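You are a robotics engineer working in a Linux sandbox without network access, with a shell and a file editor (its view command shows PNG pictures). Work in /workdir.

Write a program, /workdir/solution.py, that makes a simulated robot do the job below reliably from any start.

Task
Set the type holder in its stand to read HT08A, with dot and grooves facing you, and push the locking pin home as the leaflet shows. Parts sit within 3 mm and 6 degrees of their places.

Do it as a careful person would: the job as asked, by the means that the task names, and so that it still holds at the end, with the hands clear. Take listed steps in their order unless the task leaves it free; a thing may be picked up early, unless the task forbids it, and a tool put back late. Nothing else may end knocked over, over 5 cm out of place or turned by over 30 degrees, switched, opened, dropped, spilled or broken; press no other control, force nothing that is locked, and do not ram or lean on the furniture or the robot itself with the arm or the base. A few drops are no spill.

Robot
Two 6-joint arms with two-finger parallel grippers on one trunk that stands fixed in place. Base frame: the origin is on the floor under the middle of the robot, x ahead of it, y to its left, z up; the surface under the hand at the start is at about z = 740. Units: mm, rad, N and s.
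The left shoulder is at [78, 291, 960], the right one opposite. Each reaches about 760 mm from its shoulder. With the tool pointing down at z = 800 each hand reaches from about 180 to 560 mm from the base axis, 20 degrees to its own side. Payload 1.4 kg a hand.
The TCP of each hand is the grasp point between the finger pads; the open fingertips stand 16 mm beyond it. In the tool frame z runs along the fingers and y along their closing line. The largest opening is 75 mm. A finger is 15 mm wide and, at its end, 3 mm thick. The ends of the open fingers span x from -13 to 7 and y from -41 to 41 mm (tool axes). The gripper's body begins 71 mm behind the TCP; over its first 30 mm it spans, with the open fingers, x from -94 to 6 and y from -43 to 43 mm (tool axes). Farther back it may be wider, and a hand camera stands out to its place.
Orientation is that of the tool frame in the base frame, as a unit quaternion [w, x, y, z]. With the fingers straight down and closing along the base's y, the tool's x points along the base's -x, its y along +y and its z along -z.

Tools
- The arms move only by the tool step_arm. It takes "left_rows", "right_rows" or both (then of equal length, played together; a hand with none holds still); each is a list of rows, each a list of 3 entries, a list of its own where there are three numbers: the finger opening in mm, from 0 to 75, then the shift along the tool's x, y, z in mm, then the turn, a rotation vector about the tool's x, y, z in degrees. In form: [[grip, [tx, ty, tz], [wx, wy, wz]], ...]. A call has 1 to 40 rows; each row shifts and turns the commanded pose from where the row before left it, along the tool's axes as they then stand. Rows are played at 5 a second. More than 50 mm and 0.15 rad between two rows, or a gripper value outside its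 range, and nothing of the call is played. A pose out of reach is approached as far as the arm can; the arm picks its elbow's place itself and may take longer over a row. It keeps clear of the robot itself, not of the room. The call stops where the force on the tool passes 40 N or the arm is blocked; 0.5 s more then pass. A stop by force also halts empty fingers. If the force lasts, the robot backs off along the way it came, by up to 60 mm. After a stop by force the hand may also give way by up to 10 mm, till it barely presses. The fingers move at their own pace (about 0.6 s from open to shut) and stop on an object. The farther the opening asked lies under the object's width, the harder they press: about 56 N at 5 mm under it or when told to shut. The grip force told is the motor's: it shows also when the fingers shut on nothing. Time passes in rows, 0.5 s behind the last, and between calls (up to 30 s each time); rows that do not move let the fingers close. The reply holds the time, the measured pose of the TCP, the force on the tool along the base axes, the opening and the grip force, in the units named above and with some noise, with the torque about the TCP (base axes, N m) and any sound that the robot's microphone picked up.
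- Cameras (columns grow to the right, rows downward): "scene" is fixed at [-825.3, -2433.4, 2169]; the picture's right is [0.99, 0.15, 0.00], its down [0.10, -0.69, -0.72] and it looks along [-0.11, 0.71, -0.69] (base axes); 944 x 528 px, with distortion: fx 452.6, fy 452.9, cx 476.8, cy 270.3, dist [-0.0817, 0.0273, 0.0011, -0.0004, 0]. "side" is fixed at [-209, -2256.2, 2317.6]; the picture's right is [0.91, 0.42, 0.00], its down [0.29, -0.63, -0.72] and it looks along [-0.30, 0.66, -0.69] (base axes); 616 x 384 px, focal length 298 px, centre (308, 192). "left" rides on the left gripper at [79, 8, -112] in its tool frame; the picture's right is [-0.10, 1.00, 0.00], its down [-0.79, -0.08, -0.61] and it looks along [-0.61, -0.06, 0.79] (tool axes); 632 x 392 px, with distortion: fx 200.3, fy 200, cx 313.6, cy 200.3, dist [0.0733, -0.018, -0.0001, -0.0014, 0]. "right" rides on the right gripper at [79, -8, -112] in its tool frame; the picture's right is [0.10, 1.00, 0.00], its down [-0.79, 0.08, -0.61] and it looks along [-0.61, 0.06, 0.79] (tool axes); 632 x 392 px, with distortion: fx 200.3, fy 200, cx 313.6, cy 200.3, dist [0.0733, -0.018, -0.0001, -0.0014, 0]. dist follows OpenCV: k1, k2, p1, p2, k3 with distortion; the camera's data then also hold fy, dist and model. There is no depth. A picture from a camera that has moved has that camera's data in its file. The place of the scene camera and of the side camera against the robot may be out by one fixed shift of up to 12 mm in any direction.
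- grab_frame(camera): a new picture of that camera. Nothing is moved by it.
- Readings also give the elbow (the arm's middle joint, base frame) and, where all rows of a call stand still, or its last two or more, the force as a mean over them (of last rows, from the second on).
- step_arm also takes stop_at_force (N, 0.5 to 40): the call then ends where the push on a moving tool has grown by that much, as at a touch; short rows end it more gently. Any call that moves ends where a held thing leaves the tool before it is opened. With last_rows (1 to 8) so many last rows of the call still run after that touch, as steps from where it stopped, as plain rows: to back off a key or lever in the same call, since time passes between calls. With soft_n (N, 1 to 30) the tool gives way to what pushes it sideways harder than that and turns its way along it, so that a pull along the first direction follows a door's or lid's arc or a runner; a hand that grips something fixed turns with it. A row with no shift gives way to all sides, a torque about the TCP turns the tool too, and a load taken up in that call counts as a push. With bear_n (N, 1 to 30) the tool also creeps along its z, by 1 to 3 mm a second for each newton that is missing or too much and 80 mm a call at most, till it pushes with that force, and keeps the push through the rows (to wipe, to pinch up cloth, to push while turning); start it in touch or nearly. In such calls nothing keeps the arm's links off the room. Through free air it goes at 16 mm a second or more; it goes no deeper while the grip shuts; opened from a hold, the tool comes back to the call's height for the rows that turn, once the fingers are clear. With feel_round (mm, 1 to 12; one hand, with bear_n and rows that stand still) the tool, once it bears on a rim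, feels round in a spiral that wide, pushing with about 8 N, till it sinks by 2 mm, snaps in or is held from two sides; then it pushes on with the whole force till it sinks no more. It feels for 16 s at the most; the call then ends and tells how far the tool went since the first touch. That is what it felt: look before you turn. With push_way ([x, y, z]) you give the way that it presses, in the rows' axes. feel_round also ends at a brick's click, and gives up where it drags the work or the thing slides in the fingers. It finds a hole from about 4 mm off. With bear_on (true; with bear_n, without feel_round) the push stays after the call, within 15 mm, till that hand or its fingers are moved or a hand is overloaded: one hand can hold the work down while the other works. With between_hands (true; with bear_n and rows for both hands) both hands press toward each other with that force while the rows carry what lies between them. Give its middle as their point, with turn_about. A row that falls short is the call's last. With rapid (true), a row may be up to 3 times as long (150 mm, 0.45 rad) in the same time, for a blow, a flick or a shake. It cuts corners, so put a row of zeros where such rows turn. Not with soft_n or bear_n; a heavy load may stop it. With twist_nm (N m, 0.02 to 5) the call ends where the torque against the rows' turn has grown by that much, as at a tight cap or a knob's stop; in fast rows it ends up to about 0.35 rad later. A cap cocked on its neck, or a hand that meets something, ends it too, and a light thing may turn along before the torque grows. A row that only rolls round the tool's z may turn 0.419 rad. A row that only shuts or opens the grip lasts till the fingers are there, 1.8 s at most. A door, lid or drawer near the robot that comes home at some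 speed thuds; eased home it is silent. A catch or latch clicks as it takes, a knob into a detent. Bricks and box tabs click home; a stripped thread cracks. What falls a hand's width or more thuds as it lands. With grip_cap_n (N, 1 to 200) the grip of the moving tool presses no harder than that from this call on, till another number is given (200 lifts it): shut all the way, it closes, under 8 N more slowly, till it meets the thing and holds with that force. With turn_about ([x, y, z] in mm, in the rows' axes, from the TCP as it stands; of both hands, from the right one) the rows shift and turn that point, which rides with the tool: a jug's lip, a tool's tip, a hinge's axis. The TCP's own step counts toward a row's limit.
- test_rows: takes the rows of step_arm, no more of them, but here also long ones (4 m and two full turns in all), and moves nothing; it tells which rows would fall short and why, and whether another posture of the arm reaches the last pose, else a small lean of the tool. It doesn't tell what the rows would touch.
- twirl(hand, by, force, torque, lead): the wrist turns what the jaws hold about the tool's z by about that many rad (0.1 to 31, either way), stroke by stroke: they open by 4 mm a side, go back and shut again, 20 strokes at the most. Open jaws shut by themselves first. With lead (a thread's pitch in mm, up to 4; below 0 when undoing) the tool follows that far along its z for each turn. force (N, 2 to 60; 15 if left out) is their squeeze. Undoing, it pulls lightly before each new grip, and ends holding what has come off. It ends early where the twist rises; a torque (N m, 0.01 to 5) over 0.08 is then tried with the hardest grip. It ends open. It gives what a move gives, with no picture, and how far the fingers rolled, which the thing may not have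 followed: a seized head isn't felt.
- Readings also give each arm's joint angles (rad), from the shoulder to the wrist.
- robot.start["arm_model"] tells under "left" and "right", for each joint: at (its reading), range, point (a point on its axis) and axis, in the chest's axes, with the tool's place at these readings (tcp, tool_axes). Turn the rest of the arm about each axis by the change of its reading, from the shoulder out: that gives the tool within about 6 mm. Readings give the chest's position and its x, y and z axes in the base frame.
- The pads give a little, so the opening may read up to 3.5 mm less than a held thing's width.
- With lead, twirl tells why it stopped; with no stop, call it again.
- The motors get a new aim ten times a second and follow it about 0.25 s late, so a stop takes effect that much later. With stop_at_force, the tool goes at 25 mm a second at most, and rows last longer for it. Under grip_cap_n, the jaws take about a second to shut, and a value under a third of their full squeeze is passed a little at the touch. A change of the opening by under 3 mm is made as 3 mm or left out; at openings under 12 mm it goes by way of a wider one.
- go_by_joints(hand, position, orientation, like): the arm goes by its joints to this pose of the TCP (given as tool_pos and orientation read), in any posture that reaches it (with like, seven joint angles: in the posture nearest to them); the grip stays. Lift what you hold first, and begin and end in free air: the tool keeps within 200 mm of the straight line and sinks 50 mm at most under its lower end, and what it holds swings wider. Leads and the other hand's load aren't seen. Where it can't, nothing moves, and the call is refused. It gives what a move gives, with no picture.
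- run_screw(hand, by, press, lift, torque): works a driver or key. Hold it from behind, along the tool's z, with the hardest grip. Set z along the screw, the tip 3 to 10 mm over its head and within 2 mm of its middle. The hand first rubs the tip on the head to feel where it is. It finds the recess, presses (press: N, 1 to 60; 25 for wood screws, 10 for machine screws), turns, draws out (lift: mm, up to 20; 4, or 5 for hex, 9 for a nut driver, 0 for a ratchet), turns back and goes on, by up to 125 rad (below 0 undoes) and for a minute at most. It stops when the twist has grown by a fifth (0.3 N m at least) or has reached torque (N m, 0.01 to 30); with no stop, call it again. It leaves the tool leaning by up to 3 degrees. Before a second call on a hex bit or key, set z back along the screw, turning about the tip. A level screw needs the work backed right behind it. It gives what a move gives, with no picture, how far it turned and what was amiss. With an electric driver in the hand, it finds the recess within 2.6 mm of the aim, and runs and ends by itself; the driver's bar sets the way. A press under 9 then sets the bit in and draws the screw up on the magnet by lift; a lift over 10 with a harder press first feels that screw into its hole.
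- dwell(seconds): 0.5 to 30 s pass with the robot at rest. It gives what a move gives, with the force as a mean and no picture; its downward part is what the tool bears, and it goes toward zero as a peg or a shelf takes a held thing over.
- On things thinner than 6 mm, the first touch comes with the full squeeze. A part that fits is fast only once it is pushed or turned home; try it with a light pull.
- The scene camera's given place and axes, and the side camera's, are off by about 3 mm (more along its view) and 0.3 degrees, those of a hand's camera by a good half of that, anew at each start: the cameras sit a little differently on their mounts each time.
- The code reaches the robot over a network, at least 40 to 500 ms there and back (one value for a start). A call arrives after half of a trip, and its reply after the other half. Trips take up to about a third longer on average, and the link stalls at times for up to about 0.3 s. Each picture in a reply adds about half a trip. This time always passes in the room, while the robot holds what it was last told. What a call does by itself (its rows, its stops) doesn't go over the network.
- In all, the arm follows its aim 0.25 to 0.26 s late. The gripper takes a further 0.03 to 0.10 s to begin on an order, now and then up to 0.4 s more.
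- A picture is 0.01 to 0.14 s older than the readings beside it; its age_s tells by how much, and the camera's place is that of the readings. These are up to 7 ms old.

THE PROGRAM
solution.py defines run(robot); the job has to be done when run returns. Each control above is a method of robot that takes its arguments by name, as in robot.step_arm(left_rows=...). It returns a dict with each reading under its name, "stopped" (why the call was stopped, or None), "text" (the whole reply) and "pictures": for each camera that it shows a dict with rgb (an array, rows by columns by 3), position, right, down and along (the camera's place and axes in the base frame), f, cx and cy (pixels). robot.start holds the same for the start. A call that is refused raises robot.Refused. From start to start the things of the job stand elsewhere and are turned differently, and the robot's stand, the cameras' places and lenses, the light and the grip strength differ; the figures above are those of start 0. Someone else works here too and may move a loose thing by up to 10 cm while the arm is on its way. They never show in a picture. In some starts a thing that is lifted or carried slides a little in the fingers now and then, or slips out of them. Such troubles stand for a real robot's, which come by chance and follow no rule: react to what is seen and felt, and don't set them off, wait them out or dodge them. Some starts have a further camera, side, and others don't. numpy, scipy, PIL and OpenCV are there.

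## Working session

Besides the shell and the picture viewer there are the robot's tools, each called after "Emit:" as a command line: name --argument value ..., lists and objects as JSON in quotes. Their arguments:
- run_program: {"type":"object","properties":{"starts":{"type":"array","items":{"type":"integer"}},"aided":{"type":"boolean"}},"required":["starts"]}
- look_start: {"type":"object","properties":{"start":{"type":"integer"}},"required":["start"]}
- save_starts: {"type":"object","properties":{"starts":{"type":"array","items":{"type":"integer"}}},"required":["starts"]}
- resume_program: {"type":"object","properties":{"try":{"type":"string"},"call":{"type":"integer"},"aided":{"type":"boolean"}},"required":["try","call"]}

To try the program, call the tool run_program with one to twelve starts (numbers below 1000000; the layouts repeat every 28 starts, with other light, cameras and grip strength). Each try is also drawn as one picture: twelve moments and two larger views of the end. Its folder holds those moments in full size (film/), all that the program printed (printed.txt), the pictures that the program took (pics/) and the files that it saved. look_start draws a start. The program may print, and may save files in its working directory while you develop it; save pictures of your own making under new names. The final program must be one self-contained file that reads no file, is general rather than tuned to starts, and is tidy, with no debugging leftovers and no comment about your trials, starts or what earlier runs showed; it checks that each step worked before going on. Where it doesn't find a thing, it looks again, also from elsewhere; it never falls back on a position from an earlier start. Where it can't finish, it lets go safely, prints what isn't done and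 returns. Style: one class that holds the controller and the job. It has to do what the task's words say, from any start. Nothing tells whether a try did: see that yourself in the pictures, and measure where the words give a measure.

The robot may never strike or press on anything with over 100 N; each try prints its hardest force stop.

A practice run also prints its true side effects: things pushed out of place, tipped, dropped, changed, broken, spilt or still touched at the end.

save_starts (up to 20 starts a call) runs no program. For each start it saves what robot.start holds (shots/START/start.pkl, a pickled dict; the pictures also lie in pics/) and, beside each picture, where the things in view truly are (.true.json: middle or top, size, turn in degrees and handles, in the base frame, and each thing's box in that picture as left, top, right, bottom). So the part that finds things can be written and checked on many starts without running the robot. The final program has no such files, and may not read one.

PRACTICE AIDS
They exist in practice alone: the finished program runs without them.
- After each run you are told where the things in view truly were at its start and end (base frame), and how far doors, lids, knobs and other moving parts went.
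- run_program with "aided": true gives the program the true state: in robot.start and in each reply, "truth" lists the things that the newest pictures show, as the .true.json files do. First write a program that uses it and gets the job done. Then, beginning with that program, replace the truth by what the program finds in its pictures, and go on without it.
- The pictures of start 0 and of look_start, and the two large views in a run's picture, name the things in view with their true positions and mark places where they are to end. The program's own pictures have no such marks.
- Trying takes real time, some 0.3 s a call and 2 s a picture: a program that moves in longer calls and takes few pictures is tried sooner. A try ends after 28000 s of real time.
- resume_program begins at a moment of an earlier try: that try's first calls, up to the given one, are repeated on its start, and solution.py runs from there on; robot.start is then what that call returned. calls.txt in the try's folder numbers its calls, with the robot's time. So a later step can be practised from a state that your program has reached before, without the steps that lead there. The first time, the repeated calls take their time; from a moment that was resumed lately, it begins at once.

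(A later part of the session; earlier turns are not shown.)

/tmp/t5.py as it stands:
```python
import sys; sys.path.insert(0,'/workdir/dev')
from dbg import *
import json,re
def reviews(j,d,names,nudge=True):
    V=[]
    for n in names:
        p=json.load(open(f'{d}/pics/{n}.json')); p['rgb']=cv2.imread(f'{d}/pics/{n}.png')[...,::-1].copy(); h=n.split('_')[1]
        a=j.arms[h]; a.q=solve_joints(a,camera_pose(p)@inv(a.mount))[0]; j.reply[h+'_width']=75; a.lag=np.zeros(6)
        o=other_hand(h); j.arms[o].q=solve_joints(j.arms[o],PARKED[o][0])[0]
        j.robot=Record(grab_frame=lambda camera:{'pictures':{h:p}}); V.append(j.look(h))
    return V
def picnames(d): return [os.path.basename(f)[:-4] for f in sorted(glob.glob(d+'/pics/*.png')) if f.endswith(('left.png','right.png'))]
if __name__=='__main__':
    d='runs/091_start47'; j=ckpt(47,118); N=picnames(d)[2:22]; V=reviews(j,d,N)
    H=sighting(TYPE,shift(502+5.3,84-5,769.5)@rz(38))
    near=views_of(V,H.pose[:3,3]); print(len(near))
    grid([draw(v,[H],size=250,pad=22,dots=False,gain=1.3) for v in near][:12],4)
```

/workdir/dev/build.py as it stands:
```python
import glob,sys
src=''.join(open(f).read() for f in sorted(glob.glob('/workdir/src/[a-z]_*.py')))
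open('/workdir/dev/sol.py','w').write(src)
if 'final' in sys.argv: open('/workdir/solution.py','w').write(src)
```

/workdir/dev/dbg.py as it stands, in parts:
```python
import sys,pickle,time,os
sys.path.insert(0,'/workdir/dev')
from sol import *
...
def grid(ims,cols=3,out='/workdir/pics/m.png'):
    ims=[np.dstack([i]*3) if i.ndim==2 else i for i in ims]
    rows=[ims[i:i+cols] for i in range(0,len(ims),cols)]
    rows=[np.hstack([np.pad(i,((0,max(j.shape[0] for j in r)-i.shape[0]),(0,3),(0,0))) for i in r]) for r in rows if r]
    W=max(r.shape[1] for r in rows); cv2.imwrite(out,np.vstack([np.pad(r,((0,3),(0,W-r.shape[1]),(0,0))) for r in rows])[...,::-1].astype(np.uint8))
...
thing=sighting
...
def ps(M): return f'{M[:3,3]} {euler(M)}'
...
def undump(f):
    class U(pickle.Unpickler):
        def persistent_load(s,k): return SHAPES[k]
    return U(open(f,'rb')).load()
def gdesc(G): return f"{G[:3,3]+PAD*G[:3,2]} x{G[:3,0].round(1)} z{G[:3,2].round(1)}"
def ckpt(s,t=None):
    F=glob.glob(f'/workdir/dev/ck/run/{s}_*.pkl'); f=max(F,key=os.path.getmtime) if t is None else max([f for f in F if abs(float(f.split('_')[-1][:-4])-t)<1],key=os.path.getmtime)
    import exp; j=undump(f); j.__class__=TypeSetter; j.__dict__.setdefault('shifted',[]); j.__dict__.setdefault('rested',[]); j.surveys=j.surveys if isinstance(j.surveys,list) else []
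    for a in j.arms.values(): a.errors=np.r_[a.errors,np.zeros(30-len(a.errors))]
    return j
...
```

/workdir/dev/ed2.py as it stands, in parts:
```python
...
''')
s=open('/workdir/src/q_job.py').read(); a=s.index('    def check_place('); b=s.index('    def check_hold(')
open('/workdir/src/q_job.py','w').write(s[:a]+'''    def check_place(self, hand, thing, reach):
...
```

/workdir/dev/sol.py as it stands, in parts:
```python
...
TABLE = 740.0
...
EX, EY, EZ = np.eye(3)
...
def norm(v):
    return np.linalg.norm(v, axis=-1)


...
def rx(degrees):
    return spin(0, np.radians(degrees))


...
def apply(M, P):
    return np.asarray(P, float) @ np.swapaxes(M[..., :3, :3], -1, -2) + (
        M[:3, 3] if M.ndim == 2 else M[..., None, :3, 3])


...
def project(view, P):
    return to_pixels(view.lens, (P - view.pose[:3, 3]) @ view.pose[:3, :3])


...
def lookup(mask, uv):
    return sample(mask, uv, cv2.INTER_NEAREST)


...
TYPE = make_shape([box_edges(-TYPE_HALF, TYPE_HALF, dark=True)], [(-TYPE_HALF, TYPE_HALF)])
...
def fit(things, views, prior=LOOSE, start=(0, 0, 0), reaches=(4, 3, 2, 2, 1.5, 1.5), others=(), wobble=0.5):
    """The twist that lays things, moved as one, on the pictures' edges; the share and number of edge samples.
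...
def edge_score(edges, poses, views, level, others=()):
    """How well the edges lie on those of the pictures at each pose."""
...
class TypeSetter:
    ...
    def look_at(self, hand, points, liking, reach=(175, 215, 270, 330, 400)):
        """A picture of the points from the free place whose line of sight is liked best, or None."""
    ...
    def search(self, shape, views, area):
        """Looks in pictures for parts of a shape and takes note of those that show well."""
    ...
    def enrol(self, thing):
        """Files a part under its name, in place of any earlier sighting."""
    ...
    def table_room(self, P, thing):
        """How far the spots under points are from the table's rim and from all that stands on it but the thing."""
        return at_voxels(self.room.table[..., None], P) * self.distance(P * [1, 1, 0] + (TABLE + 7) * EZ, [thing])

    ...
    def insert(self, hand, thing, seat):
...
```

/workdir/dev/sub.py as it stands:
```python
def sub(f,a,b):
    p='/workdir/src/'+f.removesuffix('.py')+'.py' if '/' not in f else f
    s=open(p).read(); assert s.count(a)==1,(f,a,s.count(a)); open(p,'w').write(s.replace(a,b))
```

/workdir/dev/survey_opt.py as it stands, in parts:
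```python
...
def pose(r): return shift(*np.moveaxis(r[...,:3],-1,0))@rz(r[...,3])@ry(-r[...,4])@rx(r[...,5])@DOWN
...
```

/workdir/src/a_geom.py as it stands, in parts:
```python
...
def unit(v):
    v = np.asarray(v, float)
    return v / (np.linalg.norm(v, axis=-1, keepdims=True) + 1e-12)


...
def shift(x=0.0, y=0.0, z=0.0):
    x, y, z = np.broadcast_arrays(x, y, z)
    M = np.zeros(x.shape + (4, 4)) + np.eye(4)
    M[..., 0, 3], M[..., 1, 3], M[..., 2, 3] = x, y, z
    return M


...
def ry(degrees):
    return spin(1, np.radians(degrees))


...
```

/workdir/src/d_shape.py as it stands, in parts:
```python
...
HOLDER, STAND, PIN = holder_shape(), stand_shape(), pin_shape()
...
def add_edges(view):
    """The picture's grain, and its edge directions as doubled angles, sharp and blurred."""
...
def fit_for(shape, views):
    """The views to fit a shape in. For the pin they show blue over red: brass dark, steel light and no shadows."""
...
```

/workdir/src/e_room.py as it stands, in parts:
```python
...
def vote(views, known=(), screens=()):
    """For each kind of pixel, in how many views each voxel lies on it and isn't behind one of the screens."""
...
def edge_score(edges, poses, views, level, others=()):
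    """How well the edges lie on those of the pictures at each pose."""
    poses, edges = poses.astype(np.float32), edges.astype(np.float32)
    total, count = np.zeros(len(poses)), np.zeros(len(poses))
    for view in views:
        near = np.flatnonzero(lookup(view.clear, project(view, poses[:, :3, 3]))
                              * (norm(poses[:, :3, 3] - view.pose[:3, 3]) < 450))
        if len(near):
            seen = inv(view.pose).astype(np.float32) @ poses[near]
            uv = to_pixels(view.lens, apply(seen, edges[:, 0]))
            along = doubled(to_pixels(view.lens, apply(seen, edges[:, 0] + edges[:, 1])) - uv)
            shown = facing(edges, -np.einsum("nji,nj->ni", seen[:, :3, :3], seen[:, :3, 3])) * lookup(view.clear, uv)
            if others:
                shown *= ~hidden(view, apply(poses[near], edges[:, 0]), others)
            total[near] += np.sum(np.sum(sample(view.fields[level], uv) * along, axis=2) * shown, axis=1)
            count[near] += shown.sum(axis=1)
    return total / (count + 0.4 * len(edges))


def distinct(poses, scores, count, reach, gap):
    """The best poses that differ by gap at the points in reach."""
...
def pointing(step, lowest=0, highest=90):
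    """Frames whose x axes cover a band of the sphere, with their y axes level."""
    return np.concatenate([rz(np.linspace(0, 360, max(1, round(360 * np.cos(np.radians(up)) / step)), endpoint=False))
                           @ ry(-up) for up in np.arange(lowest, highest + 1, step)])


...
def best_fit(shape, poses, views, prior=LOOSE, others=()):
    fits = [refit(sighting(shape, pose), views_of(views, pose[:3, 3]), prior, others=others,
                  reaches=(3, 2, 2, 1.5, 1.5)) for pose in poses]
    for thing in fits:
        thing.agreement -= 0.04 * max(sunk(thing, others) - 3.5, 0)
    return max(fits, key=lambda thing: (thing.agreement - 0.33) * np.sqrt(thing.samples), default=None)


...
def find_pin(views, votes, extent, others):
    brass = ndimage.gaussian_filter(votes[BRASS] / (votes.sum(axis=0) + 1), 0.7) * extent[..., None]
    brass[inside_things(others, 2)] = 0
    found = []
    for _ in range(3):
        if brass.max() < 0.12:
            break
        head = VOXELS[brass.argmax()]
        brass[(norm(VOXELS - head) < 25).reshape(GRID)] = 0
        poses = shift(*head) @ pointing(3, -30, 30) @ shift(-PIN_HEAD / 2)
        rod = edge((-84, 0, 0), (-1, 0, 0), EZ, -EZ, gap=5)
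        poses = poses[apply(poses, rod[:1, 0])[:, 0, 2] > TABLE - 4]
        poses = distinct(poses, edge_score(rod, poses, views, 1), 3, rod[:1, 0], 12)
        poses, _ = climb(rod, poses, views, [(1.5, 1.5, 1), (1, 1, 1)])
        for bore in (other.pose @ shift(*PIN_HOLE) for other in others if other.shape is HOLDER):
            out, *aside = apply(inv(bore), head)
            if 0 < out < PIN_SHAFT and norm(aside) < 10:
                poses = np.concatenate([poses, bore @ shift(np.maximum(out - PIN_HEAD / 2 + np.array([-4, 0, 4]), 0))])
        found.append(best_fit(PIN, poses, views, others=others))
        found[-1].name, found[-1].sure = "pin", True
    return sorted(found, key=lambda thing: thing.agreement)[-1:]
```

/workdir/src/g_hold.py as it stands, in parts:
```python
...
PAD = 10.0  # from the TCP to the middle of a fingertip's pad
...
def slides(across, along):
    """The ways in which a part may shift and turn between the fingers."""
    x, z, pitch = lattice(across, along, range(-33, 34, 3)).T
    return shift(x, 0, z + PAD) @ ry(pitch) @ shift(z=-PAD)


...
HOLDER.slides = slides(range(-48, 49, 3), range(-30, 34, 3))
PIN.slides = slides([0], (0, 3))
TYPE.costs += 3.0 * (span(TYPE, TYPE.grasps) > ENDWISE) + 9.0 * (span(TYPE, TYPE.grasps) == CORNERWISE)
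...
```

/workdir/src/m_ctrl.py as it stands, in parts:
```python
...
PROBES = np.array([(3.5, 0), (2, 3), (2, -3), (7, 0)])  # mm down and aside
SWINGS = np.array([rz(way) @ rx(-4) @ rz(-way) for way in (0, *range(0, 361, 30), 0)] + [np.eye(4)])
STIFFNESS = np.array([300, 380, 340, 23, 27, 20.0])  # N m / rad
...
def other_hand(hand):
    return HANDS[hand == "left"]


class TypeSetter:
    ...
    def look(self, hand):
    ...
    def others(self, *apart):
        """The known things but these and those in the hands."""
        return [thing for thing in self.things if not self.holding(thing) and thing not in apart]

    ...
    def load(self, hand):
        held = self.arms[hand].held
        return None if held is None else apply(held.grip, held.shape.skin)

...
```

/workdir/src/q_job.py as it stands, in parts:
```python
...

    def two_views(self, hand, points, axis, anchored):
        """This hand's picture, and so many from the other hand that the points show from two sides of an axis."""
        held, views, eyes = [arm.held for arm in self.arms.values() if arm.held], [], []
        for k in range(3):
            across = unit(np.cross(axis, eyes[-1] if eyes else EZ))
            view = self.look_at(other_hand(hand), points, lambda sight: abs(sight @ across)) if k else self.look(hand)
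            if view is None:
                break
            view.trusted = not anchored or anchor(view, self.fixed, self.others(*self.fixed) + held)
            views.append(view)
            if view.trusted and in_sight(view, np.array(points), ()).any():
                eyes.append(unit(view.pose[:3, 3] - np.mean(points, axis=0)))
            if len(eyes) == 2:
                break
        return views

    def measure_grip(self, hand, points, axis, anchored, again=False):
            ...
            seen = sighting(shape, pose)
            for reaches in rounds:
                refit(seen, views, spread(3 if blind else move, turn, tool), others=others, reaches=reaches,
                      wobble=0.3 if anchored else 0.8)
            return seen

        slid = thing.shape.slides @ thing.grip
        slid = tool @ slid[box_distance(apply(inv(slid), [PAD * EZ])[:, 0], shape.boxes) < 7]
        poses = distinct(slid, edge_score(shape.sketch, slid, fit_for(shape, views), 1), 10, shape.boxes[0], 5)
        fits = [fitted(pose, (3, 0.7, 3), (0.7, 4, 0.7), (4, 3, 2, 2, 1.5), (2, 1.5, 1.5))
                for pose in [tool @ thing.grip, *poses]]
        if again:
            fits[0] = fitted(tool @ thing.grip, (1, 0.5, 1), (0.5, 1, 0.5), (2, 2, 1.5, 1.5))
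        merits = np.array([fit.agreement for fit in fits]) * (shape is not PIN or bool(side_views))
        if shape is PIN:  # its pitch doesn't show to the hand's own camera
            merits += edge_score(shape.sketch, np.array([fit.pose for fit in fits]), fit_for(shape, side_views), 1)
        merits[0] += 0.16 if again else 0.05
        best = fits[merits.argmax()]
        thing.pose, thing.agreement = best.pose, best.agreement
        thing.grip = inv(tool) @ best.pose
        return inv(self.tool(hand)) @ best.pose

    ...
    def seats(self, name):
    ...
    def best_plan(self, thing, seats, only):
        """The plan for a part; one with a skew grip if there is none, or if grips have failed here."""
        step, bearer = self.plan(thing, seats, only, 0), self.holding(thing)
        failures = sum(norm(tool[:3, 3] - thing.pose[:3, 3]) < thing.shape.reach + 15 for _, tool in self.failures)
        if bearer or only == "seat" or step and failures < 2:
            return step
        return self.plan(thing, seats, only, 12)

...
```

Emit:
run_program --starts '[53,54,56,57]'

```text
start 53: the program ran to its end; ended at 754 s after 409 calls; force stops 0; side effects: none; picture: runs/095_start53/film.png
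truly, at the start (base frame, mm): type holder middle [547.0, 189.0, 769.0], turned 179.0 degrees; figure eight type middle [359.0, 352.0, 761.0], turned -166.0 degrees; letter a type middle [311.0, 264.0, 761.0], turned 17.0 degrees; letter h type middle [359.0, 306.0, 761.0], turned -90.0 degrees; figure zero type middle [295.0, 95.0, 761.0], turned -153.0 degrees; letter t type middle [486.0, 82.0, 769.0], turned 25.0 degrees; locking pin middle [544.0, -36.0, 745.0], turned -154.0 degrees; letter v type middle [367.0, 219.0, 767.0], turned -90.0 degrees; letter m type middle [413.0, 173.0, 767.0], turned -90.0 degrees; letter x type middle [367.0, 127.0, 767.0], turned -90.0 degrees; type block middle [390.0, 150.0, 748.0], turned -90.0 degrees; pin rest middle [400.0, -45.0, 752.0], turned -90.0 degrees; medium collet middle [365.0, -215.0, 760.0], turned -90.0 degrees; holder block middle [550.0, 252.0, 759.0], turned -90.0 degrees; chuck body middle [455.0, -218.0, 779.0], turned -90.0 degrees; small collet middle [365.0, -280.0, 760.0], turned -90.0 degrees
truly, at the end (base frame, mm): type holder middle [520.0, 101.0, 784.0], turned -90.0 degrees; figure eight type middle [520.0, 84.0, 818.0], turned -90.0 degrees; letter a type middle [520.0, 67.0, 818.0], turned -90.0 degrees; letter h type middle [520.0, 135.0, 818.0], turned -91.0 degrees; figure zero type middle [520.0, 101.0, 818.0], turned -90.0 degrees; letter t type middle [520.0, 117.0, 818.0], turned -91.0 degrees; locking pin middle [513.0, 89.0, 805.0], turned -90.0 degrees; large collet middle [365.0, -345.0, 760.0], turned -90.0 degrees; knurled nut middle [370.0, -425.0, 752.0], turned -90.0 degrees; small collet middle [365.0, -280.0, 760.0], turned -90.0 degrees; letter v type middle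 [367.0, 219.0, 767.0], turned -90.0 degrees; medium collet middle [365.0, -215.0, 760.0], turned -90.0 degrees; chuck body middle [455.0, -218.0, 779.0], turned -90.0 degrees; letter m type middle [413.0, 173.0, 767.0], turned -90.0 degrees; letter x type middle [367.0, 127.0, 767.0], turned -90.0 degrees; type block middle [390.0, 150.0, 748.0], turned -90.0 degrees

start 54: the program ran to its end; ended at 1342 s after 679 calls; force stops 0; side effects: none; picture: runs/095_start54/film.png
truly, at the start (base frame, mm): type holder middle [400.0, 300.0, 773.0], turned -164.0 degrees; figure eight type middle [275.0, -57.0, 761.0], turned -56.0 degrees; letter a type middle [262.0, 70.0, 761.0], turned -83.0 degrees; letter h type middle [406.0, 217.0, 761.0], turned -168.0 degrees; figure zero type middle [346.0, -44.0, 761.0], turned 99.0 degrees; letter t type middle [318.0, -164.0, 761.0], turned -82.0 degrees; locking pin middle [429.0, -91.0, 745.0], turned -39.0 degrees; letter v type middle [317.0, 169.0, 767.0], turned -90.0 degrees; letter m type middle [363.0, 123.0, 767.0], turned -90.0 degrees; letter x type middle [317.0, 77.0, 767.0], turned -90.0 degrees; type block middle [340.0, 100.0, 748.0], turned -90.0 degrees; holder block middle [500.0, 200.0, 759.0], turned -90.0 degrees; pin rest middle [388.0, -161.0, 752.0], turned -120.0 degrees; medium collet middle [315.0, -265.0, 760.0], turned -90.0 degrees; chuck body middle [405.0, -268.0, 779.0], turned -90.0 degrees; small collet middle [315.0, -330.0, 760.0], turned -90.0 degrees
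truly, at the end (base frame, mm): type holder middle [470.0, 51.0, 784.0], turned -89.0 degrees; figure eight type middle [470.0, 34.0, 818.0], turned -89.0 degrees; letter a type middle [471.0, 16.0, 818.0], turned -89.0 degrees; letter h type middle [469.0, 85.0, 818.0], turned -89.0 degrees; figure zero type middle [470.0, 51.0, 818.0], turned -89.0 degrees; letter t type middle [470.0, 68.0, 818.0], turned -90.0 degrees; locking pin middle [449.0, -20.0, 794.0], turned -80.0 degrees; large collet middle [315.0, -395.0, 760.0], turned -90.0 degrees; small collet middle [315.0, -330.0, 760.0], turned -90.0 degrees; medium collet middle [315.0, -265.0, 760.0], turned -90.0 degrees; chuck body middle [405.0, -268.0, 779.0], turned -90.0 degrees; knurled nut middle [320.0, -475.0, 752.0], turned -90.0 degrees; letter v type middle [317.0, 169.0, 767.0], turned -90.0 degrees; chuck body middle [475.0, -268.0, 779.0], turned -90.0 degrees; chuck block middle [475.0, -268.0, 755.0], turned -90.0 degrees; letter m type middle [363.0, 123.0, 767.0], turned -90.0 degrees

start 56: the program ran to its end; ended at 1038 s after 537 calls; force stops 0; side effects: none; picture: runs/095_start56/film.png
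truly, at the start (base frame, mm): type holder middle [586.0, -46.0, 773.0], turned 29.0 degrees; figure eight type middle [448.0, -76.0, 761.0], turned -37.0 degrees; letter a type middle [449.0, 29.0, 761.0], turned -125.0 degrees; letter h type middle [608.0, 45.0, 761.0], turned -44.0 degrees; figure zero type middle [478.0, 304.0, 761.0], turned -77.0 degrees; letter t type middle [473.0, 182.0, 761.0], turned 168.0 degrees; locking pin middle [393.0, -143.0, 745.0], turned -24.0 degrees; letter v type middle [367.0, 169.0, 767.0], turned -90.0 degrees; letter x type middle [367.0, 77.0, 767.0], turned -90.0 degrees; letter m type middle [413.0, 123.0, 767.0], turned -90.0 degrees; pin rest middle [369.0, -63.0, 752.0], turned -59.0 degrees; type block middle [390.0, 100.0, 748.0], turned -90.0 degrees; medium collet middle [365.0, -265.0, 760.0], turned -90.0 degrees; holder block middle [550.0, 200.0, 759.0], turned -90.0 degrees; chuck body middle [455.0, -268.0, 779.0], turned -90.0 degrees; small collet middle [365.0, -330.0, 760.0], turned -90.0 degrees
truly, at the end (base frame, mm): type holder middle [520.0, 51.0, 784.0], turned -89.0 degrees; figure eight type middle [520.0, 34.0, 818.0], turned -90.0 degrees; letter a type middle [520.0, 17.0, 818.0], turned -89.0 degrees; letter h type middle [520.0, 84.0, 818.0], turned -89.0 degrees; figure zero type middle [520.0, 51.0, 818.0], turned -90.0 degrees; letter t type middle [520.0, 67.0, 818.0], turned -90.0 degrees; locking pin middle [513.0, 40.0, 805.0], turned -89.0 degrees; large collet middle [365.0, -395.0, 760.0], turned -90.0 degrees; small collet middle [365.0, -330.0, 760.0], turned -90.0 degrees; medium collet middle [365.0, -265.0, 760.0], turned -90.0 degrees; knurled nut middle [370.0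, -475.0, 752.0], turned -90.0 degrees; chuck body middle [455.0, -268.0, 779.0], turned -90.0 degrees; letter v type middle [367.0, 169.0, 767.0], turned -90.0 degrees; chuck body middle [525.0, -268.0, 779.0], turned -90.0 degrees; chuck block middle [525.0, -268.0, 755.0], turned -90.0 degrees; letter m type middle [413.0, 123.0, 767.0], turned -90.0 degrees

start 57: the program ran to its end; ended at 699 s after 349 calls; force stops 0; side effects: none; picture: runs/095_start57/film.png
truly, at the start (base frame, mm): type holder middle [499.0, -6.0, 781.0], turned -123.0 degrees; figure eight type middle [428.0, -54.0, 761.0], turned -32.0 degrees; letter a type middle [475.0, 285.0, 761.0], turned -26.0 degrees; letter h type middle [523.0, 308.0, 761.0], turned 107.0 degrees; figure zero type middle [302.0, -23.0, 761.0], turned 29.0 degrees; letter t type middle [363.0, -197.0, 761.0], turned -42.0 degrees; locking pin middle [446.0, -173.0, 745.0], turned 122.0 degrees; pin rest middle [350.0, -95.0, 752.0], turned -90.0 degrees; letter v type middle [317.0, 169.0, 767.0], turned -90.0 degrees; letter x type middle [317.0, 77.0, 767.0], turned -90.0 degrees; letter m type middle [363.0, 123.0, 767.0], turned -90.0 degrees; medium collet middle [315.0, -265.0, 760.0], turned -90.0 degrees; chuck body middle [405.0, -268.0, 779.0], turned -90.0 degrees; type block middle [340.0, 100.0, 748.0], turned -90.0 degrees; chuck body middle [475.0, -268.0, 779.0], turned -90.0 degrees; small collet middle [315.0, -330.0, 760.0], turned -90.0 degrees
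truly, at the end (base frame, mm): type holder middle [470.0, 51.0, 784.0], turned -90.0 degrees; figure eight type middle [469.0, 34.0, 818.0], turned -90.0 degrees; letter a type middle [469.0, 16.0, 818.0], turned -90.0 degrees; letter h type middle [470.0, 85.0, 818.0], turned -91.0 degrees; figure zero type middle [470.0, 51.0, 818.0], turned -90.0 degrees; letter t type middle [470.0, 68.0, 818.0], turned -90.0 degrees; locking pin middle [462.0, 39.0, 805.0], turned -90.0 degrees; large collet middle [315.0, -395.0, 760.0], turned -90.0 degrees; small collet middle [315.0, -330.0, 760.0], turned -90.0 degrees; medium collet middle [315.0, -265.0, 760.0], turned -90.0 degrees; chuck body middle [405.0, -268.0, 779.0], turned -90.0 degrees; knurled nut middle [320.0, -475.0, 752.0], turned -90.0 degrees; letter v type middle [317.0, 169.0, 767.0], turned -90.0 degrees; chuck body middle [475.0, -268.0, 779.0], turned -90.0 degrees; chuck block middle [475.0, -268.0, 755.0], turned -90.0 degrees; letter m type middle [363.0, 123.0, 767.0], turned -90.0 degrees
```

```bash
cd /workdir; ./E 53 54 56 57
```

```text
53: 1 The holder reads HT08A and is locked.; 0 exc
54: 1 Not in place: pin;1 the pin isn't seen in its place; 0 exc
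56: 1 The holder reads HT08A and is locked.;1 the pin is not in the grip;2 the right arm stopped short: the held thing left the tool; the command;1 the type A is not in the grip; 0 exc
57: 1 The holder reads HT08A and is locked.; 0 exc
```

```bash
cd /workdir; ./L 54 | sed -n '/CK pin/,$p' | cut -c1-170 | head -50; ls runs/095_start54/film | tail -3; ls runs/095_start54/*.png | tail -6
```

```text
[321 t626] == CK pin
[321 t626] plan pin right c21.2 o30 [9. 0. 4.] x[-1.  0. -0.] z[ 0.  0. -1.] rest [288.47 -88.47 747.66] [  0.   -2.9 -45. ]
[324 t639]   place [-0.5 1.3 0.7 -0.1 0.4 0.4] a0.73 n130 [0.7 -0.7 -0.1 -0.1 -0.1 -0.0]
[326 t641]   place [-0.6 1.0 0.3 -0.3 0.3 0.2] a0.65 n130 [0.2 0.2 -0.2 -0.0 -0.0 0.0]
[334 t651]   down False -2.0 [-4.6, -0.8, 1.0]
[341 t666]   grip w12.5 a0.39 anch 0.00 0.00 slip [-2.5 0.3 6.7 -0.5 -27.1 1.9] corr [-0.4 -1.1 -1.0 0.1 0.2 0.1]
[342 t670] == CK pin
[342 t670] plan pin right c3.9 oinf [10.69  0.11  6.54] x[-0.9 -0.   0.5] z[-0.5 -0.  -0.9] low [0.0 0.0 0.0]
[349 t688]   grip w12.5 a0.47 anch 0.48 0.56 slip [1.4 0.2 -1.6 0.4 -1.2 -0.8] corr [-0.7 -0.2 -2.7 -0.1 0.1 -0.0]
[354 t693]   grip w12.5 a0.43 anch 0.47 0.59 slip [-0.1 0.1 0.2 0.2 0.6 -0.3] corr [-0.1 0.1 -2.4 0.6 0.1 -0.0]
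[363 t708]   grip w12.5 a0.47 anch 0.56 0.51 slip [0.1 0.1 -0.1 0.1 2.0 -0.3] corr [-0.3 -0.3 -1.1 0.4 0.1 0.1]
[363 t708]   bore True calls 7 [-0.6 1.0 -16.5]
[366 t714]     push 4 [0.0 -0.0 0.0] [-4.2 1.8 -33.0] [-2.5, -0.5, 0.1]
[367 t716]     push 4 [0.0 -0.0 0.0] [-7.9 -0.3 -49.4] [-5.7, -3.9, 2.9]
[368 t718]     push 4 [0.0 -0.0 0.0] [-6.9 -1.2 -64.8] [3.1, -3.4, 3.0]
[369 t720]     push 4 [0.0 -0.0 0.0] [-7.4 -2.3 -79.0] [-5.0, -6.5, 3.1]
[370 t721]     push 3 [0.0 -0.0 0.0] [-3.6 -2.5 -86.0] [-4.7, -8.0, 4.4]
[371 t722]     push 1 [-0.0 4.0 -0.0] [-3.1 -2.8 -89.1] [0.6, -7.3, 3.1]
[372 t724]     push 1 [-0.1 8.0 -0.0] [-3.7 -2.1 -92.2] [-6.2, -10.4, 3.8]
[373 t725]     push 1 [-0.1 12.0 -0.0] [-4.0 -2.7 -94.6] [-1.5, -10.0, 3.3]
[374 t726]     push 1 [-0.0 4.0 -0.0] [-4.0 -3.6 -95.1] [1.3, -6.8, 3.2]
[375 t727]     push 1 [-0.1 8.0 -0.0] [-4.4 -4.0 -95.6] [5.3, -5.8, 3.4]
[376 t728]     push 1 [-0.1 12.0 -0.0] [-6.9 -2.4 -96.3] [-6.4, -11.3, 1.5]
[376 t728]   drive calls 11 [-6.9 -2.4 -96.3]
[386 t745]   seat a0.07 [0.72, 0.6, 0.61, 0.57] [-0.1 -6.2 0.2 -0.2 -0.0 0.4] 
[386 t745] !! the pin isn't seen in its place
[386 t745] == CK pin
[400 t768]   find pin False unread 0
[400 t768] == CK pin
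[461 t893]   find pin False unread 0
[461 t893] == CK pin
[511 t989]   find pin False unread 0
[511 t989] == CK pin
[564 t1102]   find pin False unread 0
[564 t1102] == CK pin
[602 t1180]   find pin False unread 0
[602 t1180] == CK pin
[646 t1277]   find pin False unread 0
[646 t1277] == CK pin
[678 t1337]   find pin False unread 0
[679 t1342] end 634
09_1025s.png
10_1209s.png
11_1342s.png
runs/095_start54/341_grip.png
runs/095_start54/349_grip.png
runs/095_start54/354_grip.png
runs/095_start54/363_grip.png
runs/095_start54/386_seat.png
runs/095_start54/film.png
```

```bash
cd /workdir; python3 - <<'EOF'
import sys; sys.path.insert(0,'dev')
from dbg import *
d='runs/095_start54/'
ims=[cv2.imread(d+n)[...,::-1] for n in ('354_grip.png','363_grip.png')]
s=cv2.imread(d+'386_seat.png')[...,::-1]
grid(ims+[s[:400]],1)
EOF
```

```text
(no output)
```

View /workdir/pics/m.png

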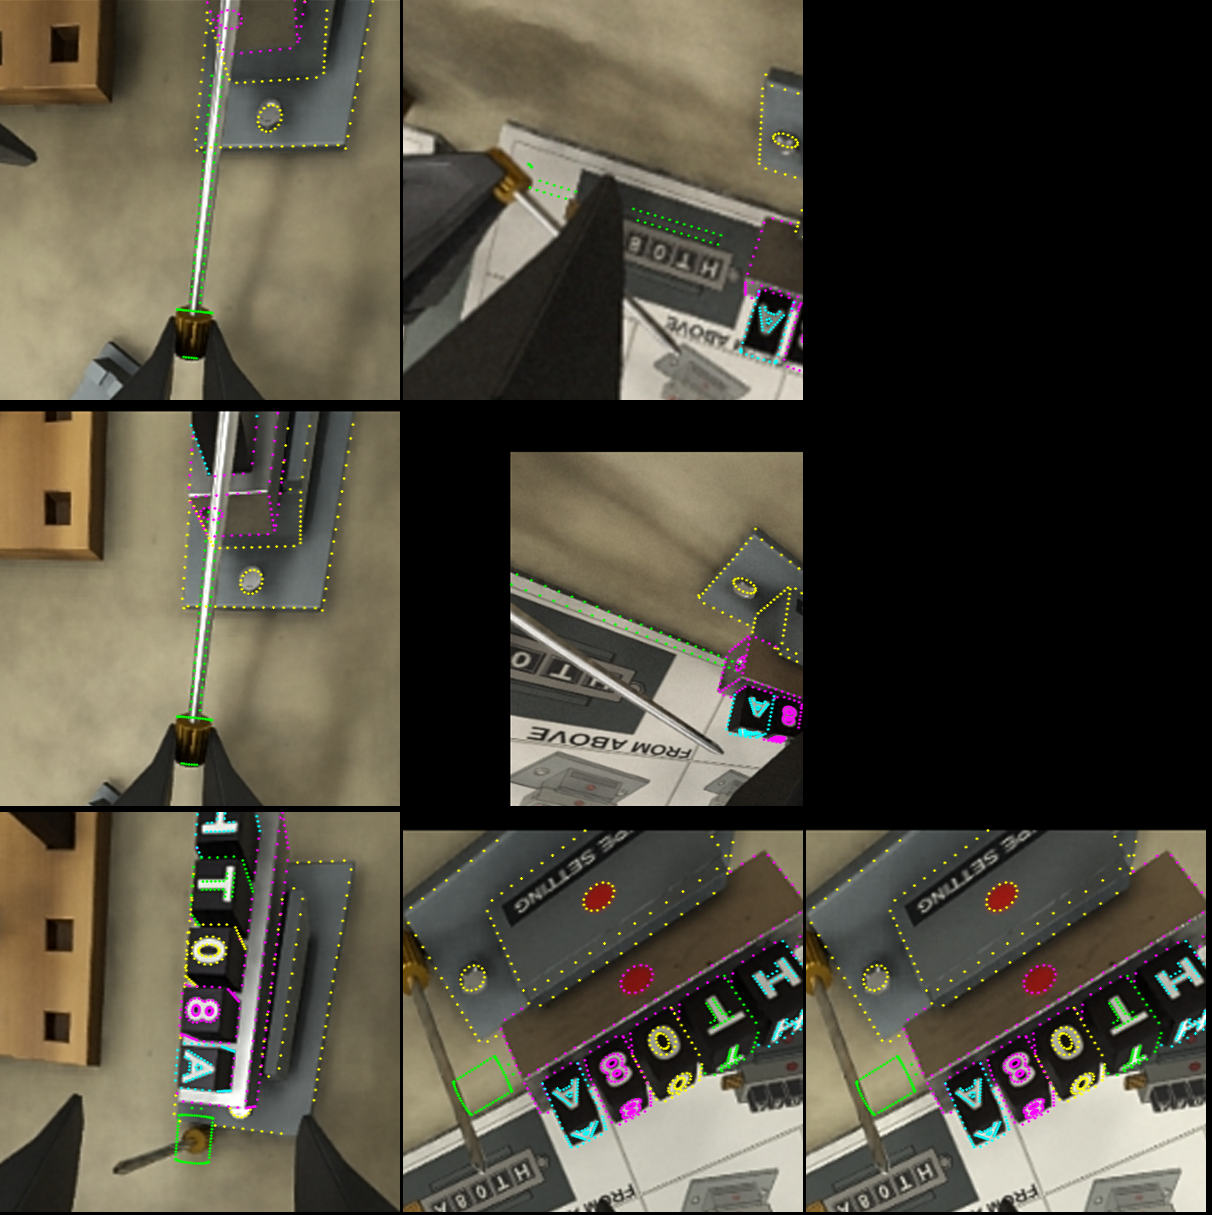

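```bash
cd /workdir; python3 - <<'EOF'
import sys; sys.path.insert(0,'dev')
from dbg import *
import re
d='runs/095_start54/'
grid([cv2.imread(d+n)[...,::-1] for n in ('341_grip.png','349_grip.png')],1)
for d in sorted(glob.glob('/workdir/runs/0[6-9]*')):
    try: L=open(d+'/log.txt').read().split('\n')
    except: continue
    if int(d[14:17])<67: continue
    name=None; out=[]
    for l in L:
        m=re.search(r'plan (\S+) ',l)
        if m: name=m.group(1)
        m=re.search(r'\[(\d+) .*grip w\S+ a([\d.]+).*slip \[(.*?)\]',l)
        if m and name=='pin':
            s=np.array(m.group(3).split(),float)
            if abs(s[4])>6 or norm(s[:3])>5: out.append(f'{m.group(1)}:a{m.group(2)} {s[[0,2,4]].round()}')
        if 'bore False' in l: out.append('MISS')
    if out: print(d[14:],*out)
EOF
```

```text
067_start10 80:a0.34 [-4.  6.  1.]
071_start17 78:a0.64 [-3.  6. -3.] 454:a0.45 [ -0.  -1. -18.]
071_start19 499:a0.56 [-7. 10. -4.]
072_start23 369:a0.34 [ 3. -5. -2.]
078_start13 393:a0.70 [-5.  4. -4.] MISS
078_start23 370:a0.43 [-6.  3.  3.]
079_start11 342:a0.50 [-3.  5. -6.]
079_start26 554:a0.42 [ -4.   6. -20.]
079_start27 508:a0.73 [-6. 10. -6.]
081_start55 443:a0.61 [ -7.  10. -12.] 494:a0.53 [ 0. -3.  6.] MISS
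082_start28 406:a0.69 [-7.  9. -5.]
082_start30 340:a0.35 [-6.  3. -0.]
084_start32 376:a0.48 [-5.  3.  1.]
086_start33 369:a0.39 [-4.  6.  8.]
086_start36 424:a0.68 [-4.  7. -9.]
086_start37 370:a0.34 [-5.  3. -3.]
088_start30 340:a0.34 [-5. -0.  1.]
089_start38 80:a0.35 [-4.  6. -0.]
089_start39 344:a0.50 [-4.  4. -5.] 373:a0.41 [-4.  4. -2.]
089_start41 479:a0.60 [-3.  6. -9.] 510:a0.40 [-7.  7. -1.]
090_start42 648:a0.57 [-5.  4. -2.]
090_start43 337:a0.51 [-4.  7.  5.] 365:a0.40 [-6.  3. -0.]
090_start44 417:a0.68 [-5.  8.  0.] 445:a0.40 [-7.  4. -1.]
090_start45 74:a0.62 [-3.  4. -6.]
093_start50 345:a0.54 [ 3.  5. -3.]
093_start51 431:a0.33 [-7.  6.  4.] 458:a0.60 [-5.  3.  0.] 461:a0.61 [ 5. -3. -0.]
093_start52 408:a0.67 [-7.  9. -6.] 443:a0.36 [-4.  4.  0.]
094_start47 384:a0.49 [-5.  4.  2.] 412:a0.43 [-5.  3.  1.]
095_start54 341:a0.39 [ -2.   7. -27.]
095_start56 455:a0.60 [-1.  3. -7.]
095_start57 314:a0.38 [-5.  4. -0.]
```

View /workdir/pics/m.png

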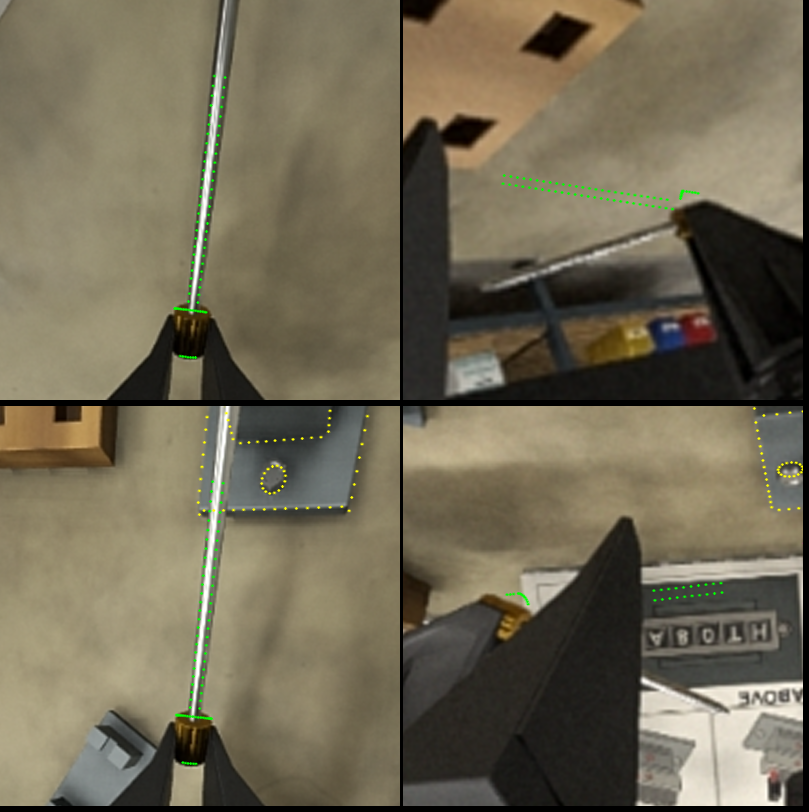

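```bash
cd /workdir; grep -n "def axes_frame" -A4 src/a_geom.py; cat > /tmp/t10.py <<'EOF'
import sys; sys.path.insert(0,'/workdir/dev')
from dbg import *
for f in sorted(glob.glob('runs/09*/*_mg.pkl')):
    m=undump(f)
    if m.thing.shape is not PIN or len(m.views)<2: continue
    V=m.views
    for v in V: v.tinted=None; add_edges(v)
    P=m.thing.pose; A=np.arange(-36,37,1.5); side=V[1:]
    H=[P@shift(9,0,z)@ry(A)@shift(-9) for z in range(-8,9,2)]
    t=np.array([edge_score(PIN.sketch,h,fit_for(PIN,side),1) for h in H]); p=np.array([edge_score(PIN.sketch,h,side,1) for h in H])
    def top(s): i,k=np.unravel_index(s.argmax(),s.shape); return f'{s[4,24]:.2f}/{s.max():.2f}@{A[k]:.0f},{2*i-8}'
    print(f[5:24],int(m.anchored),'elev',[int(np.degrees(np.arcsin(unit(v.pose[:3,3]-P[:3,3])[2]))) for v in side],'tint',top(t),'plain',top(p),'sum',top(t+p))
EOF
python3 /tmp/t10.py; grep -n "sketch" src/d_shape.py
```

```text
73:def axes_frame(axes, p):
74-    u, _, v = np.linalg.svd(np.array(axes, float).T)
75-    return frame(u @ v, p)
76-
77-
091_start29/307_mg. 1 elev [25] tint 0.00/0.00@-36,-8 plain 0.00/0.00@-36,-8 sum 0.00/0.00@-36,-8
091_start29/310_mg. 1 elev [25] tint 0.17/0.17@0,0 plain 0.17/0.17@0,0 sum 0.34/0.34@0,0
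091_start29/316_mg. 1 elev [17] tint 0.10/0.13@-2,0 plain 0.12/0.14@4,-8 sum 0.22/0.26@-2,0
091_start46/470_mg. 1 elev [23] tint 0.00/0.00@-36,-8 plain 0.00/0.00@-36,-8 sum 0.00/0.00@-36,-8
091_start46/482_mg. 1 elev [24] tint 0.13/0.14@6,-4 plain 0.13/0.15@2,-4 sum 0.26/0.28@-3,2
093_start51/431_mg. 0 elev [15] tint 0.00/0.01@-32,-8 plain 0.00/0.05@-21,-8 sum 0.00/0.06@-21,-8
093_start52/443_mg. 1 elev [25] tint 0.00/0.00@-36,-8 plain 0.00/0.00@-36,-8 sum 0.00/0.00@-36,-8
093_start52/446_mg. 1 elev [25] tint 0.00/0.00@-36,-8 plain 0.00/0.00@-36,-8 sum 0.00/0.00@-36,-8
093_start52/454_mg. 1 elev [16] tint 0.09/0.12@3,-6 plain 0.12/0.15@9,-6 sum 0.20/0.24@3,-6
094_start47/418_mg. 1 elev [25, 60] tint 0.15/0.21@2,-2 plain 0.16/0.21@2,-2 sum 0.32/0.42@2,-2
094_start47/439_mg. 1 elev [25] tint 0.13/0.14@3,-2 plain 0.13/0.14@-2,0 sum 0.27/0.28@2,-2
095_start53/381_mg. 1 elev [9] tint 0.12/0.17@0,-2 plain 0.17/0.18@3,-4 sum 0.30/0.35@0,-2
095_start53/384_mg. 1 elev [9] tint 0.13/0.16@0,-2 plain 0.15/0.16@2,-2 sum 0.27/0.30@-2,0
095_start54/341_mg. 0 elev [18] tint 0.00/0.00@6,-8 plain 0.00/0.02@8,-8 sum 0.00/0.02@8,-8
095_start56/520_mg. 1 elev [9] tint 0.13/0.17@-2,-2 plain 0.17/0.19@2,-2 sum 0.30/0.35@0,-2
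095_start57/314_mg. 1 elev [26] tint 0.00/0.00@-36,-8 plain 0.00/0.00@-36,-8 sum 0.00/0.00@-36,-8
095_start57/317_mg. 1 elev [26] tint 0.15/0.16@3,-2 plain 0.17/0.17@-2,0 sum 0.32/0.32@-2,0
095_start57/328_mg. 1 elev [17] tint 0.10/0.13@-2,0 plain 0.11/0.13@-3,2 sum 0.21/0.26@-2,0
51:    return Record(edges=np.vstack(edges), sketch=np.vstack([np.vstack(edges)[::3], *lines]), rods=rods,
```

```bash
cd /workdir; sed -n 44,78p src/d_shape.py; python3 - <<'EOF'
import sys; sys.path.insert(0,'dev')
from sub import sub
sub('src/e_room.py','''        near = np.flatnonzero(lookup(view.clear, project(view, poses[:, :3, 3]))
                              * (norm(poses[:, :3, 3] - view.pose[:3, 3]) < 450))
''','''        near = np.flatnonzero(np.all(np.abs(project(view, poses[:, :3, 3]) / view.lens.size - 0.5) < 0.6, axis=1)
                              & (norm(poses[:, :3, 3] - view.pose[:3, 3]) < 450))
''')
EOF
python3 dev/build.py; python3 /tmp/t10.py
```

```text
def make_shape(edges, boxes, rods=(), hiding=None):
    """boxes enclose the thing; the first `hiding` of them also hide what is behind them.

    A rod has two ends, a radius, and 1 if it is darker than its surroundings or -1 if lighter."""
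    lines = [edge(a, b, EZ, -EZ, gap=5) for a, b, radius, _ in rods if radius < 3]
    return Record(edges=np.vstack(edges), sketch=np.vstack([np.vstack(edges)[::3], *lines]), rods=rods,
                  boxes=np.array(boxes, float), hiding=np.array(boxes[:hiding], float),
                  radius=norm(np.abs(boxes).max(axis=(0, 1))),
                  skin=np.vstack([box_skin(*box, 7.0) for box in boxes]))


def sighting(shape, pose, name=None):
    """A thing at a pose. It is sure once its name and the way it faces are known."""
    return Record(shape=shape, pose=pose, name=name, sure=False, inspected=False, lifted=False,
                  tally=0, evidence=0, agreement=0)


def block_shape(length, depth, height):
    box = (-length / 2, -depth / 2, 0), (length / 2, depth / 2, height)
    return make_shape([box_edges(*box, [(2, 0)], gap=4)], [box])


def holder_shape():
    head = (-HEAD_HALF - [0, 0, 13.5], HEAD_HALF - [0, 0, 13.5])
    edges = [box_edges(*head, gap=3.5), ring([0, -13.5, -11], -EY, 5), ring(PIN_HOLE, EX, 4)]
    for slot in range(-2, 3):
        for out in (EX, EY, -EX, -EY):
            middle, half = slot * SLOT_PITCH * EX + SLOT_HALF * out, SLOT_HALF * np.cross(EZ, out)
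            edges.append(edge(middle - half, middle + half, EZ, EZ, -out, 3.5))
    return make_shape(edges, [head, ((-9, -9, -HOLDER_HEIGHT), (9, 9, -27))],
                      [((0, 0, -62), (0, 0, -29), SHANK_RADIUS, 0)], hiding=1)


091_start29/307_mg. 1 elev [25] tint 0.21/0.21@0,0 plain 0.21/0.21@0,0 sum 0.42/0.42@0,0
091_start29/310_mg. 1 elev [25] tint 0.17/0.17@0,0 plain 0.17/0.17@0,0 sum 0.34/0.34@0,0
091_start29/316_mg. 1 elev [17] tint 0.10/0.13@-2,0 plain 0.12/0.14@4,-8 sum 0.22/0.26@-2,0
091_start46/470_mg. 1 elev [23] tint 0.18/0.19@2,0 plain 0.20/0.20@2,-4 sum 0.38/0.39@2,-2
091_start46/482_mg. 1 elev [24] tint 0.13/0.14@6,-4 plain 0.13/0.15@2,-4 sum 0.26/0.28@-3,2
093_start51/431_mg. 0 elev [15] tint 0.08/0.12@-6,8 plain 0.13/0.17@-8,8 sum 0.21/0.27@-6,8
093_start52/443_mg. 1 elev [25] tint 0.18/0.20@0,2 plain 0.20/0.20@-3,2 sum 0.38/0.39@2,-2
093_start52/446_mg. 1 elev [25] tint 0.20/0.22@0,2 plain 0.23/0.23@0,0 sum 0.43/0.43@-2,0
093_start52/454_mg. 1 elev [16] tint 0.09/0.12@3,-6 plain 0.12/0.15@9,-6 sum 0.20/0.24@3,-6
094_start47/418_mg. 1 elev [25, 60] tint 0.21/0.21@0,0 plain 0.22/0.22@0,0 sum 0.43/0.43@0,0
094_start47/439_mg. 1 elev [25] tint 0.13/0.14@3,-2 plain 0.13/0.14@-2,0 sum 0.27/0.28@2,-2
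095_start53/381_mg. 1 elev [9] tint 0.12/0.17@0,-2 plain 0.17/0.18@3,-4 sum 0.30/0.35@0,-2
095_start53/384_mg. 1 elev [9] tint 0.13/0.16@0,-2 plain 0.15/0.16@2,-2 sum 0.27/0.30@-2,0
095_start54/341_mg. 0 elev [18] tint 0.00/0.15@27,6 plain 0.02/0.20@32,2 sum 0.02/0.34@28,4
095_start56/520_mg. 1 elev [9] tint 0.13/0.17@-2,-2 plain 0.17/0.19@2,-2 sum 0.30/0.35@0,-2
095_start57/314_mg. 1 elev [26] tint 0.19/0.21@0,2 plain 0.21/0.22@-3,2 sum 0.41/0.42@-2,0
095_start57/317_mg. 1 elev [26] tint 0.15/0.17@0,2 plain 0.17/0.17@-3,2 sum 0.32/0.33@-4,4
095_start57/328_mg. 1 elev [17] tint 0.10/0.13@-2,0 plain 0.11/0.13@-3,2 sum 0.21/0.26@-2,0
```

```bash
cd /workdir; python3 - <<'EOF'
import sys; sys.path.insert(0,'dev')
from sub import sub
sub('src/q_job.py','''    def two_views(self, hand, points, axis, anchored):
''','''    def side_view(self, hand, points, way):
        """The other hand's picture of some points, about along a way; if it can be, with a held pin over bare table."""
        def liking(sights):
            beyond = shaft - sights[:, None] * ((shaft[:, 2] - TABLE) / np.maximum(sights[:, 2:], 0.1))[..., None]
            return abs(sights @ way) + 0.2 * np.sum(self.table_room(beyond, thing) > 5, axis=1)

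        thing, other = self.arms[hand].held, other_hand(hand)
        shaft = apply(thing.pose, ROUND_SHAFT[norm(apply(thing.grip, ROUND_SHAFT) - PAD * EZ) > 25])
        view = thing.shape is PIN and self.look_at(other, [*points, *shaft], liking)
        return view or self.look_at(other, points, lambda sights: abs(sights @ way))

    def two_views(self, hand, points, axis, anchored):
''')
sub('src/q_job.py','''            across = unit(np.cross(axis, eyes[-1] if eyes else EZ))
            view = self.look_at(other_hand(hand), points, lambda sight: abs(sight @ across)) if k else self.look(hand)
''','''            across = unit(np.cross(axis, eyes[-1] if eyes else EZ))
            view = self.side_view(hand, points, across) if k else self.look(hand)
''')
sub('src/q_job.py','''        poses = distinct(slid, edge_score(shape.sketch, slid, fit_for(shape, views), 1), 10, shape.boxes[0], 5)
''','''        scored = fit_for(shape, side_views) + side_views if shape is PIN else views
        poses = distinct(slid, edge_score(shape.sketch, slid, scored, 1), 10, shape.boxes[-1], 5)
''')
sub('src/q_job.py','''            merits += edge_score(shape.sketch, np.array([fit.pose for fit in fits]), fit_for(shape, side_views), 1)
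''','''            merits += 2 * edge_score(shape.sketch, np.array([fit.pose for fit in fits]), scored, 1)
''')
sub('src/m_ctrl.py','''SWINGS =''','''ROUND_SHAFT = np.array([(-20.0, 0, 0), (-60, 0, -15), (-60, 0, 18)])  # where the pin's shaft may be if it has slipped
SWINGS =''')
sub('src/e_room.py','pointing(3, -30, 30)','pointing(3, -90, 90)')
sub('src/e_room.py','''        found.append(best_fit(PIN, poses, views, others=others))
        found[-1].name, found[-1].sure = "pin", True
''','''        pin = best_fit(PIN, poses, views, others=others)
        if abs(pin.pose[2, 0]) > 0.95:  # standing: it is to be gripped from the robot's side
            pin.pose = pin.pose @ rx(np.degrees(np.arctan2(pin.pose[0, 1], -pin.pose[0, 2])))
        pin.name, pin.sure = "pin", True
        found.append(pin)
''')
sub('src/g_hold.py','PIN.slides = slides([0], (0, 3))','PIN.slides = slides([0], (-3, 0, 3))')
EOF
python3 dev/build.py; awk 'length>120{print FILENAME": "FNR}' src/*.py; ./L 54 'CK pin' | head -8; cat > /tmp/t11.py <<'EOF'
import sys; sys.path.insert(0,'/workdir/dev'); sys.path.insert(0,'/tmp')
from t5 import *
d='runs/095_start54'; N=picnames(d); j=ckpt(54,745)
import json
# pictures after the pin was lost
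k=[i for i,n in enumerate(N) if json.load(open(f'{d}/pics/{n}.json')) and True]
print(''.join(n[4] for n in N))
hands=''.join(n[4] for n in N)
for m in list(re.finditer('r{5,}l{6,}',hands))[1:3]:
    V=reviews(j,d,N[m.start():m.end()]); t0=time.time()
    F=find_pin(V,vote(V,[t for t in j.others() if t.shape is TYPE]),j.area,j.others()); print(len(V),round(time.time()-t0),[(round(t.agreement,2),ps(t.pose),t.pose[:3,2]) for t in F])
T=F[0]; j.things.append(T); j.enrol(T)
p=j.best_plan(T,j.seats('pin'),None); print(p and (p.hand,p.cost,p.opening,p.skew,gdesc(p.grasp),p.seat or p.rest))
EOF
python3 /tmp/t11.py
```

```text
runs/095_start54
[321 t626] == CK pin
[342 t670] == CK pin
[386 t745] == CK pin
[400 t768] == CK pin
[461 t893] == CK pin
[511 t989] == CK pin
[564 t1102] == CK pin
lrrrrrrrrrrllllllllllllllrlrlllllrlrlllllrlrlllllrlrlllrlrlllllrlrlllllrlrllrrrlrlrlrlrrrrrrrrrrrrrrrrllllllllllllllllrrrrrrrlllllllllrrrrrrlllllllllllllrrrrrlllllllrrrrllllllllllllrrrrllllll
32 4 [(np.float64(0.42), '[435.61 -13.93 757.75] [-102.72   86.63   77.26]', array([-1.  ,  0.  , -0.01]))]
16 2 [(np.float64(0.41), '[434.64 -13.56 756.76] [-138.71   86.47   41.24]', array([-1.  ,  0.  , -0.05]))]
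('right', np.float64(37.27505594477516), np.float64(27.0), array([-11.81,  -2.96,   2.14]), '[-47.    0.    3.5] x[ 0.9 -0.   0.5] z[ 0.5 -0.  -0.9]', array([[  -0.  ,    1.  ,    0.  ,  260.  ],
       [  -1.  ,   -0.  ,    0.05, -151.98],
       [   0.05,    0.  ,    1.  ,  747.66],
       [   0.  ,    0.  ,    0.  ,    1.  ]]))
```

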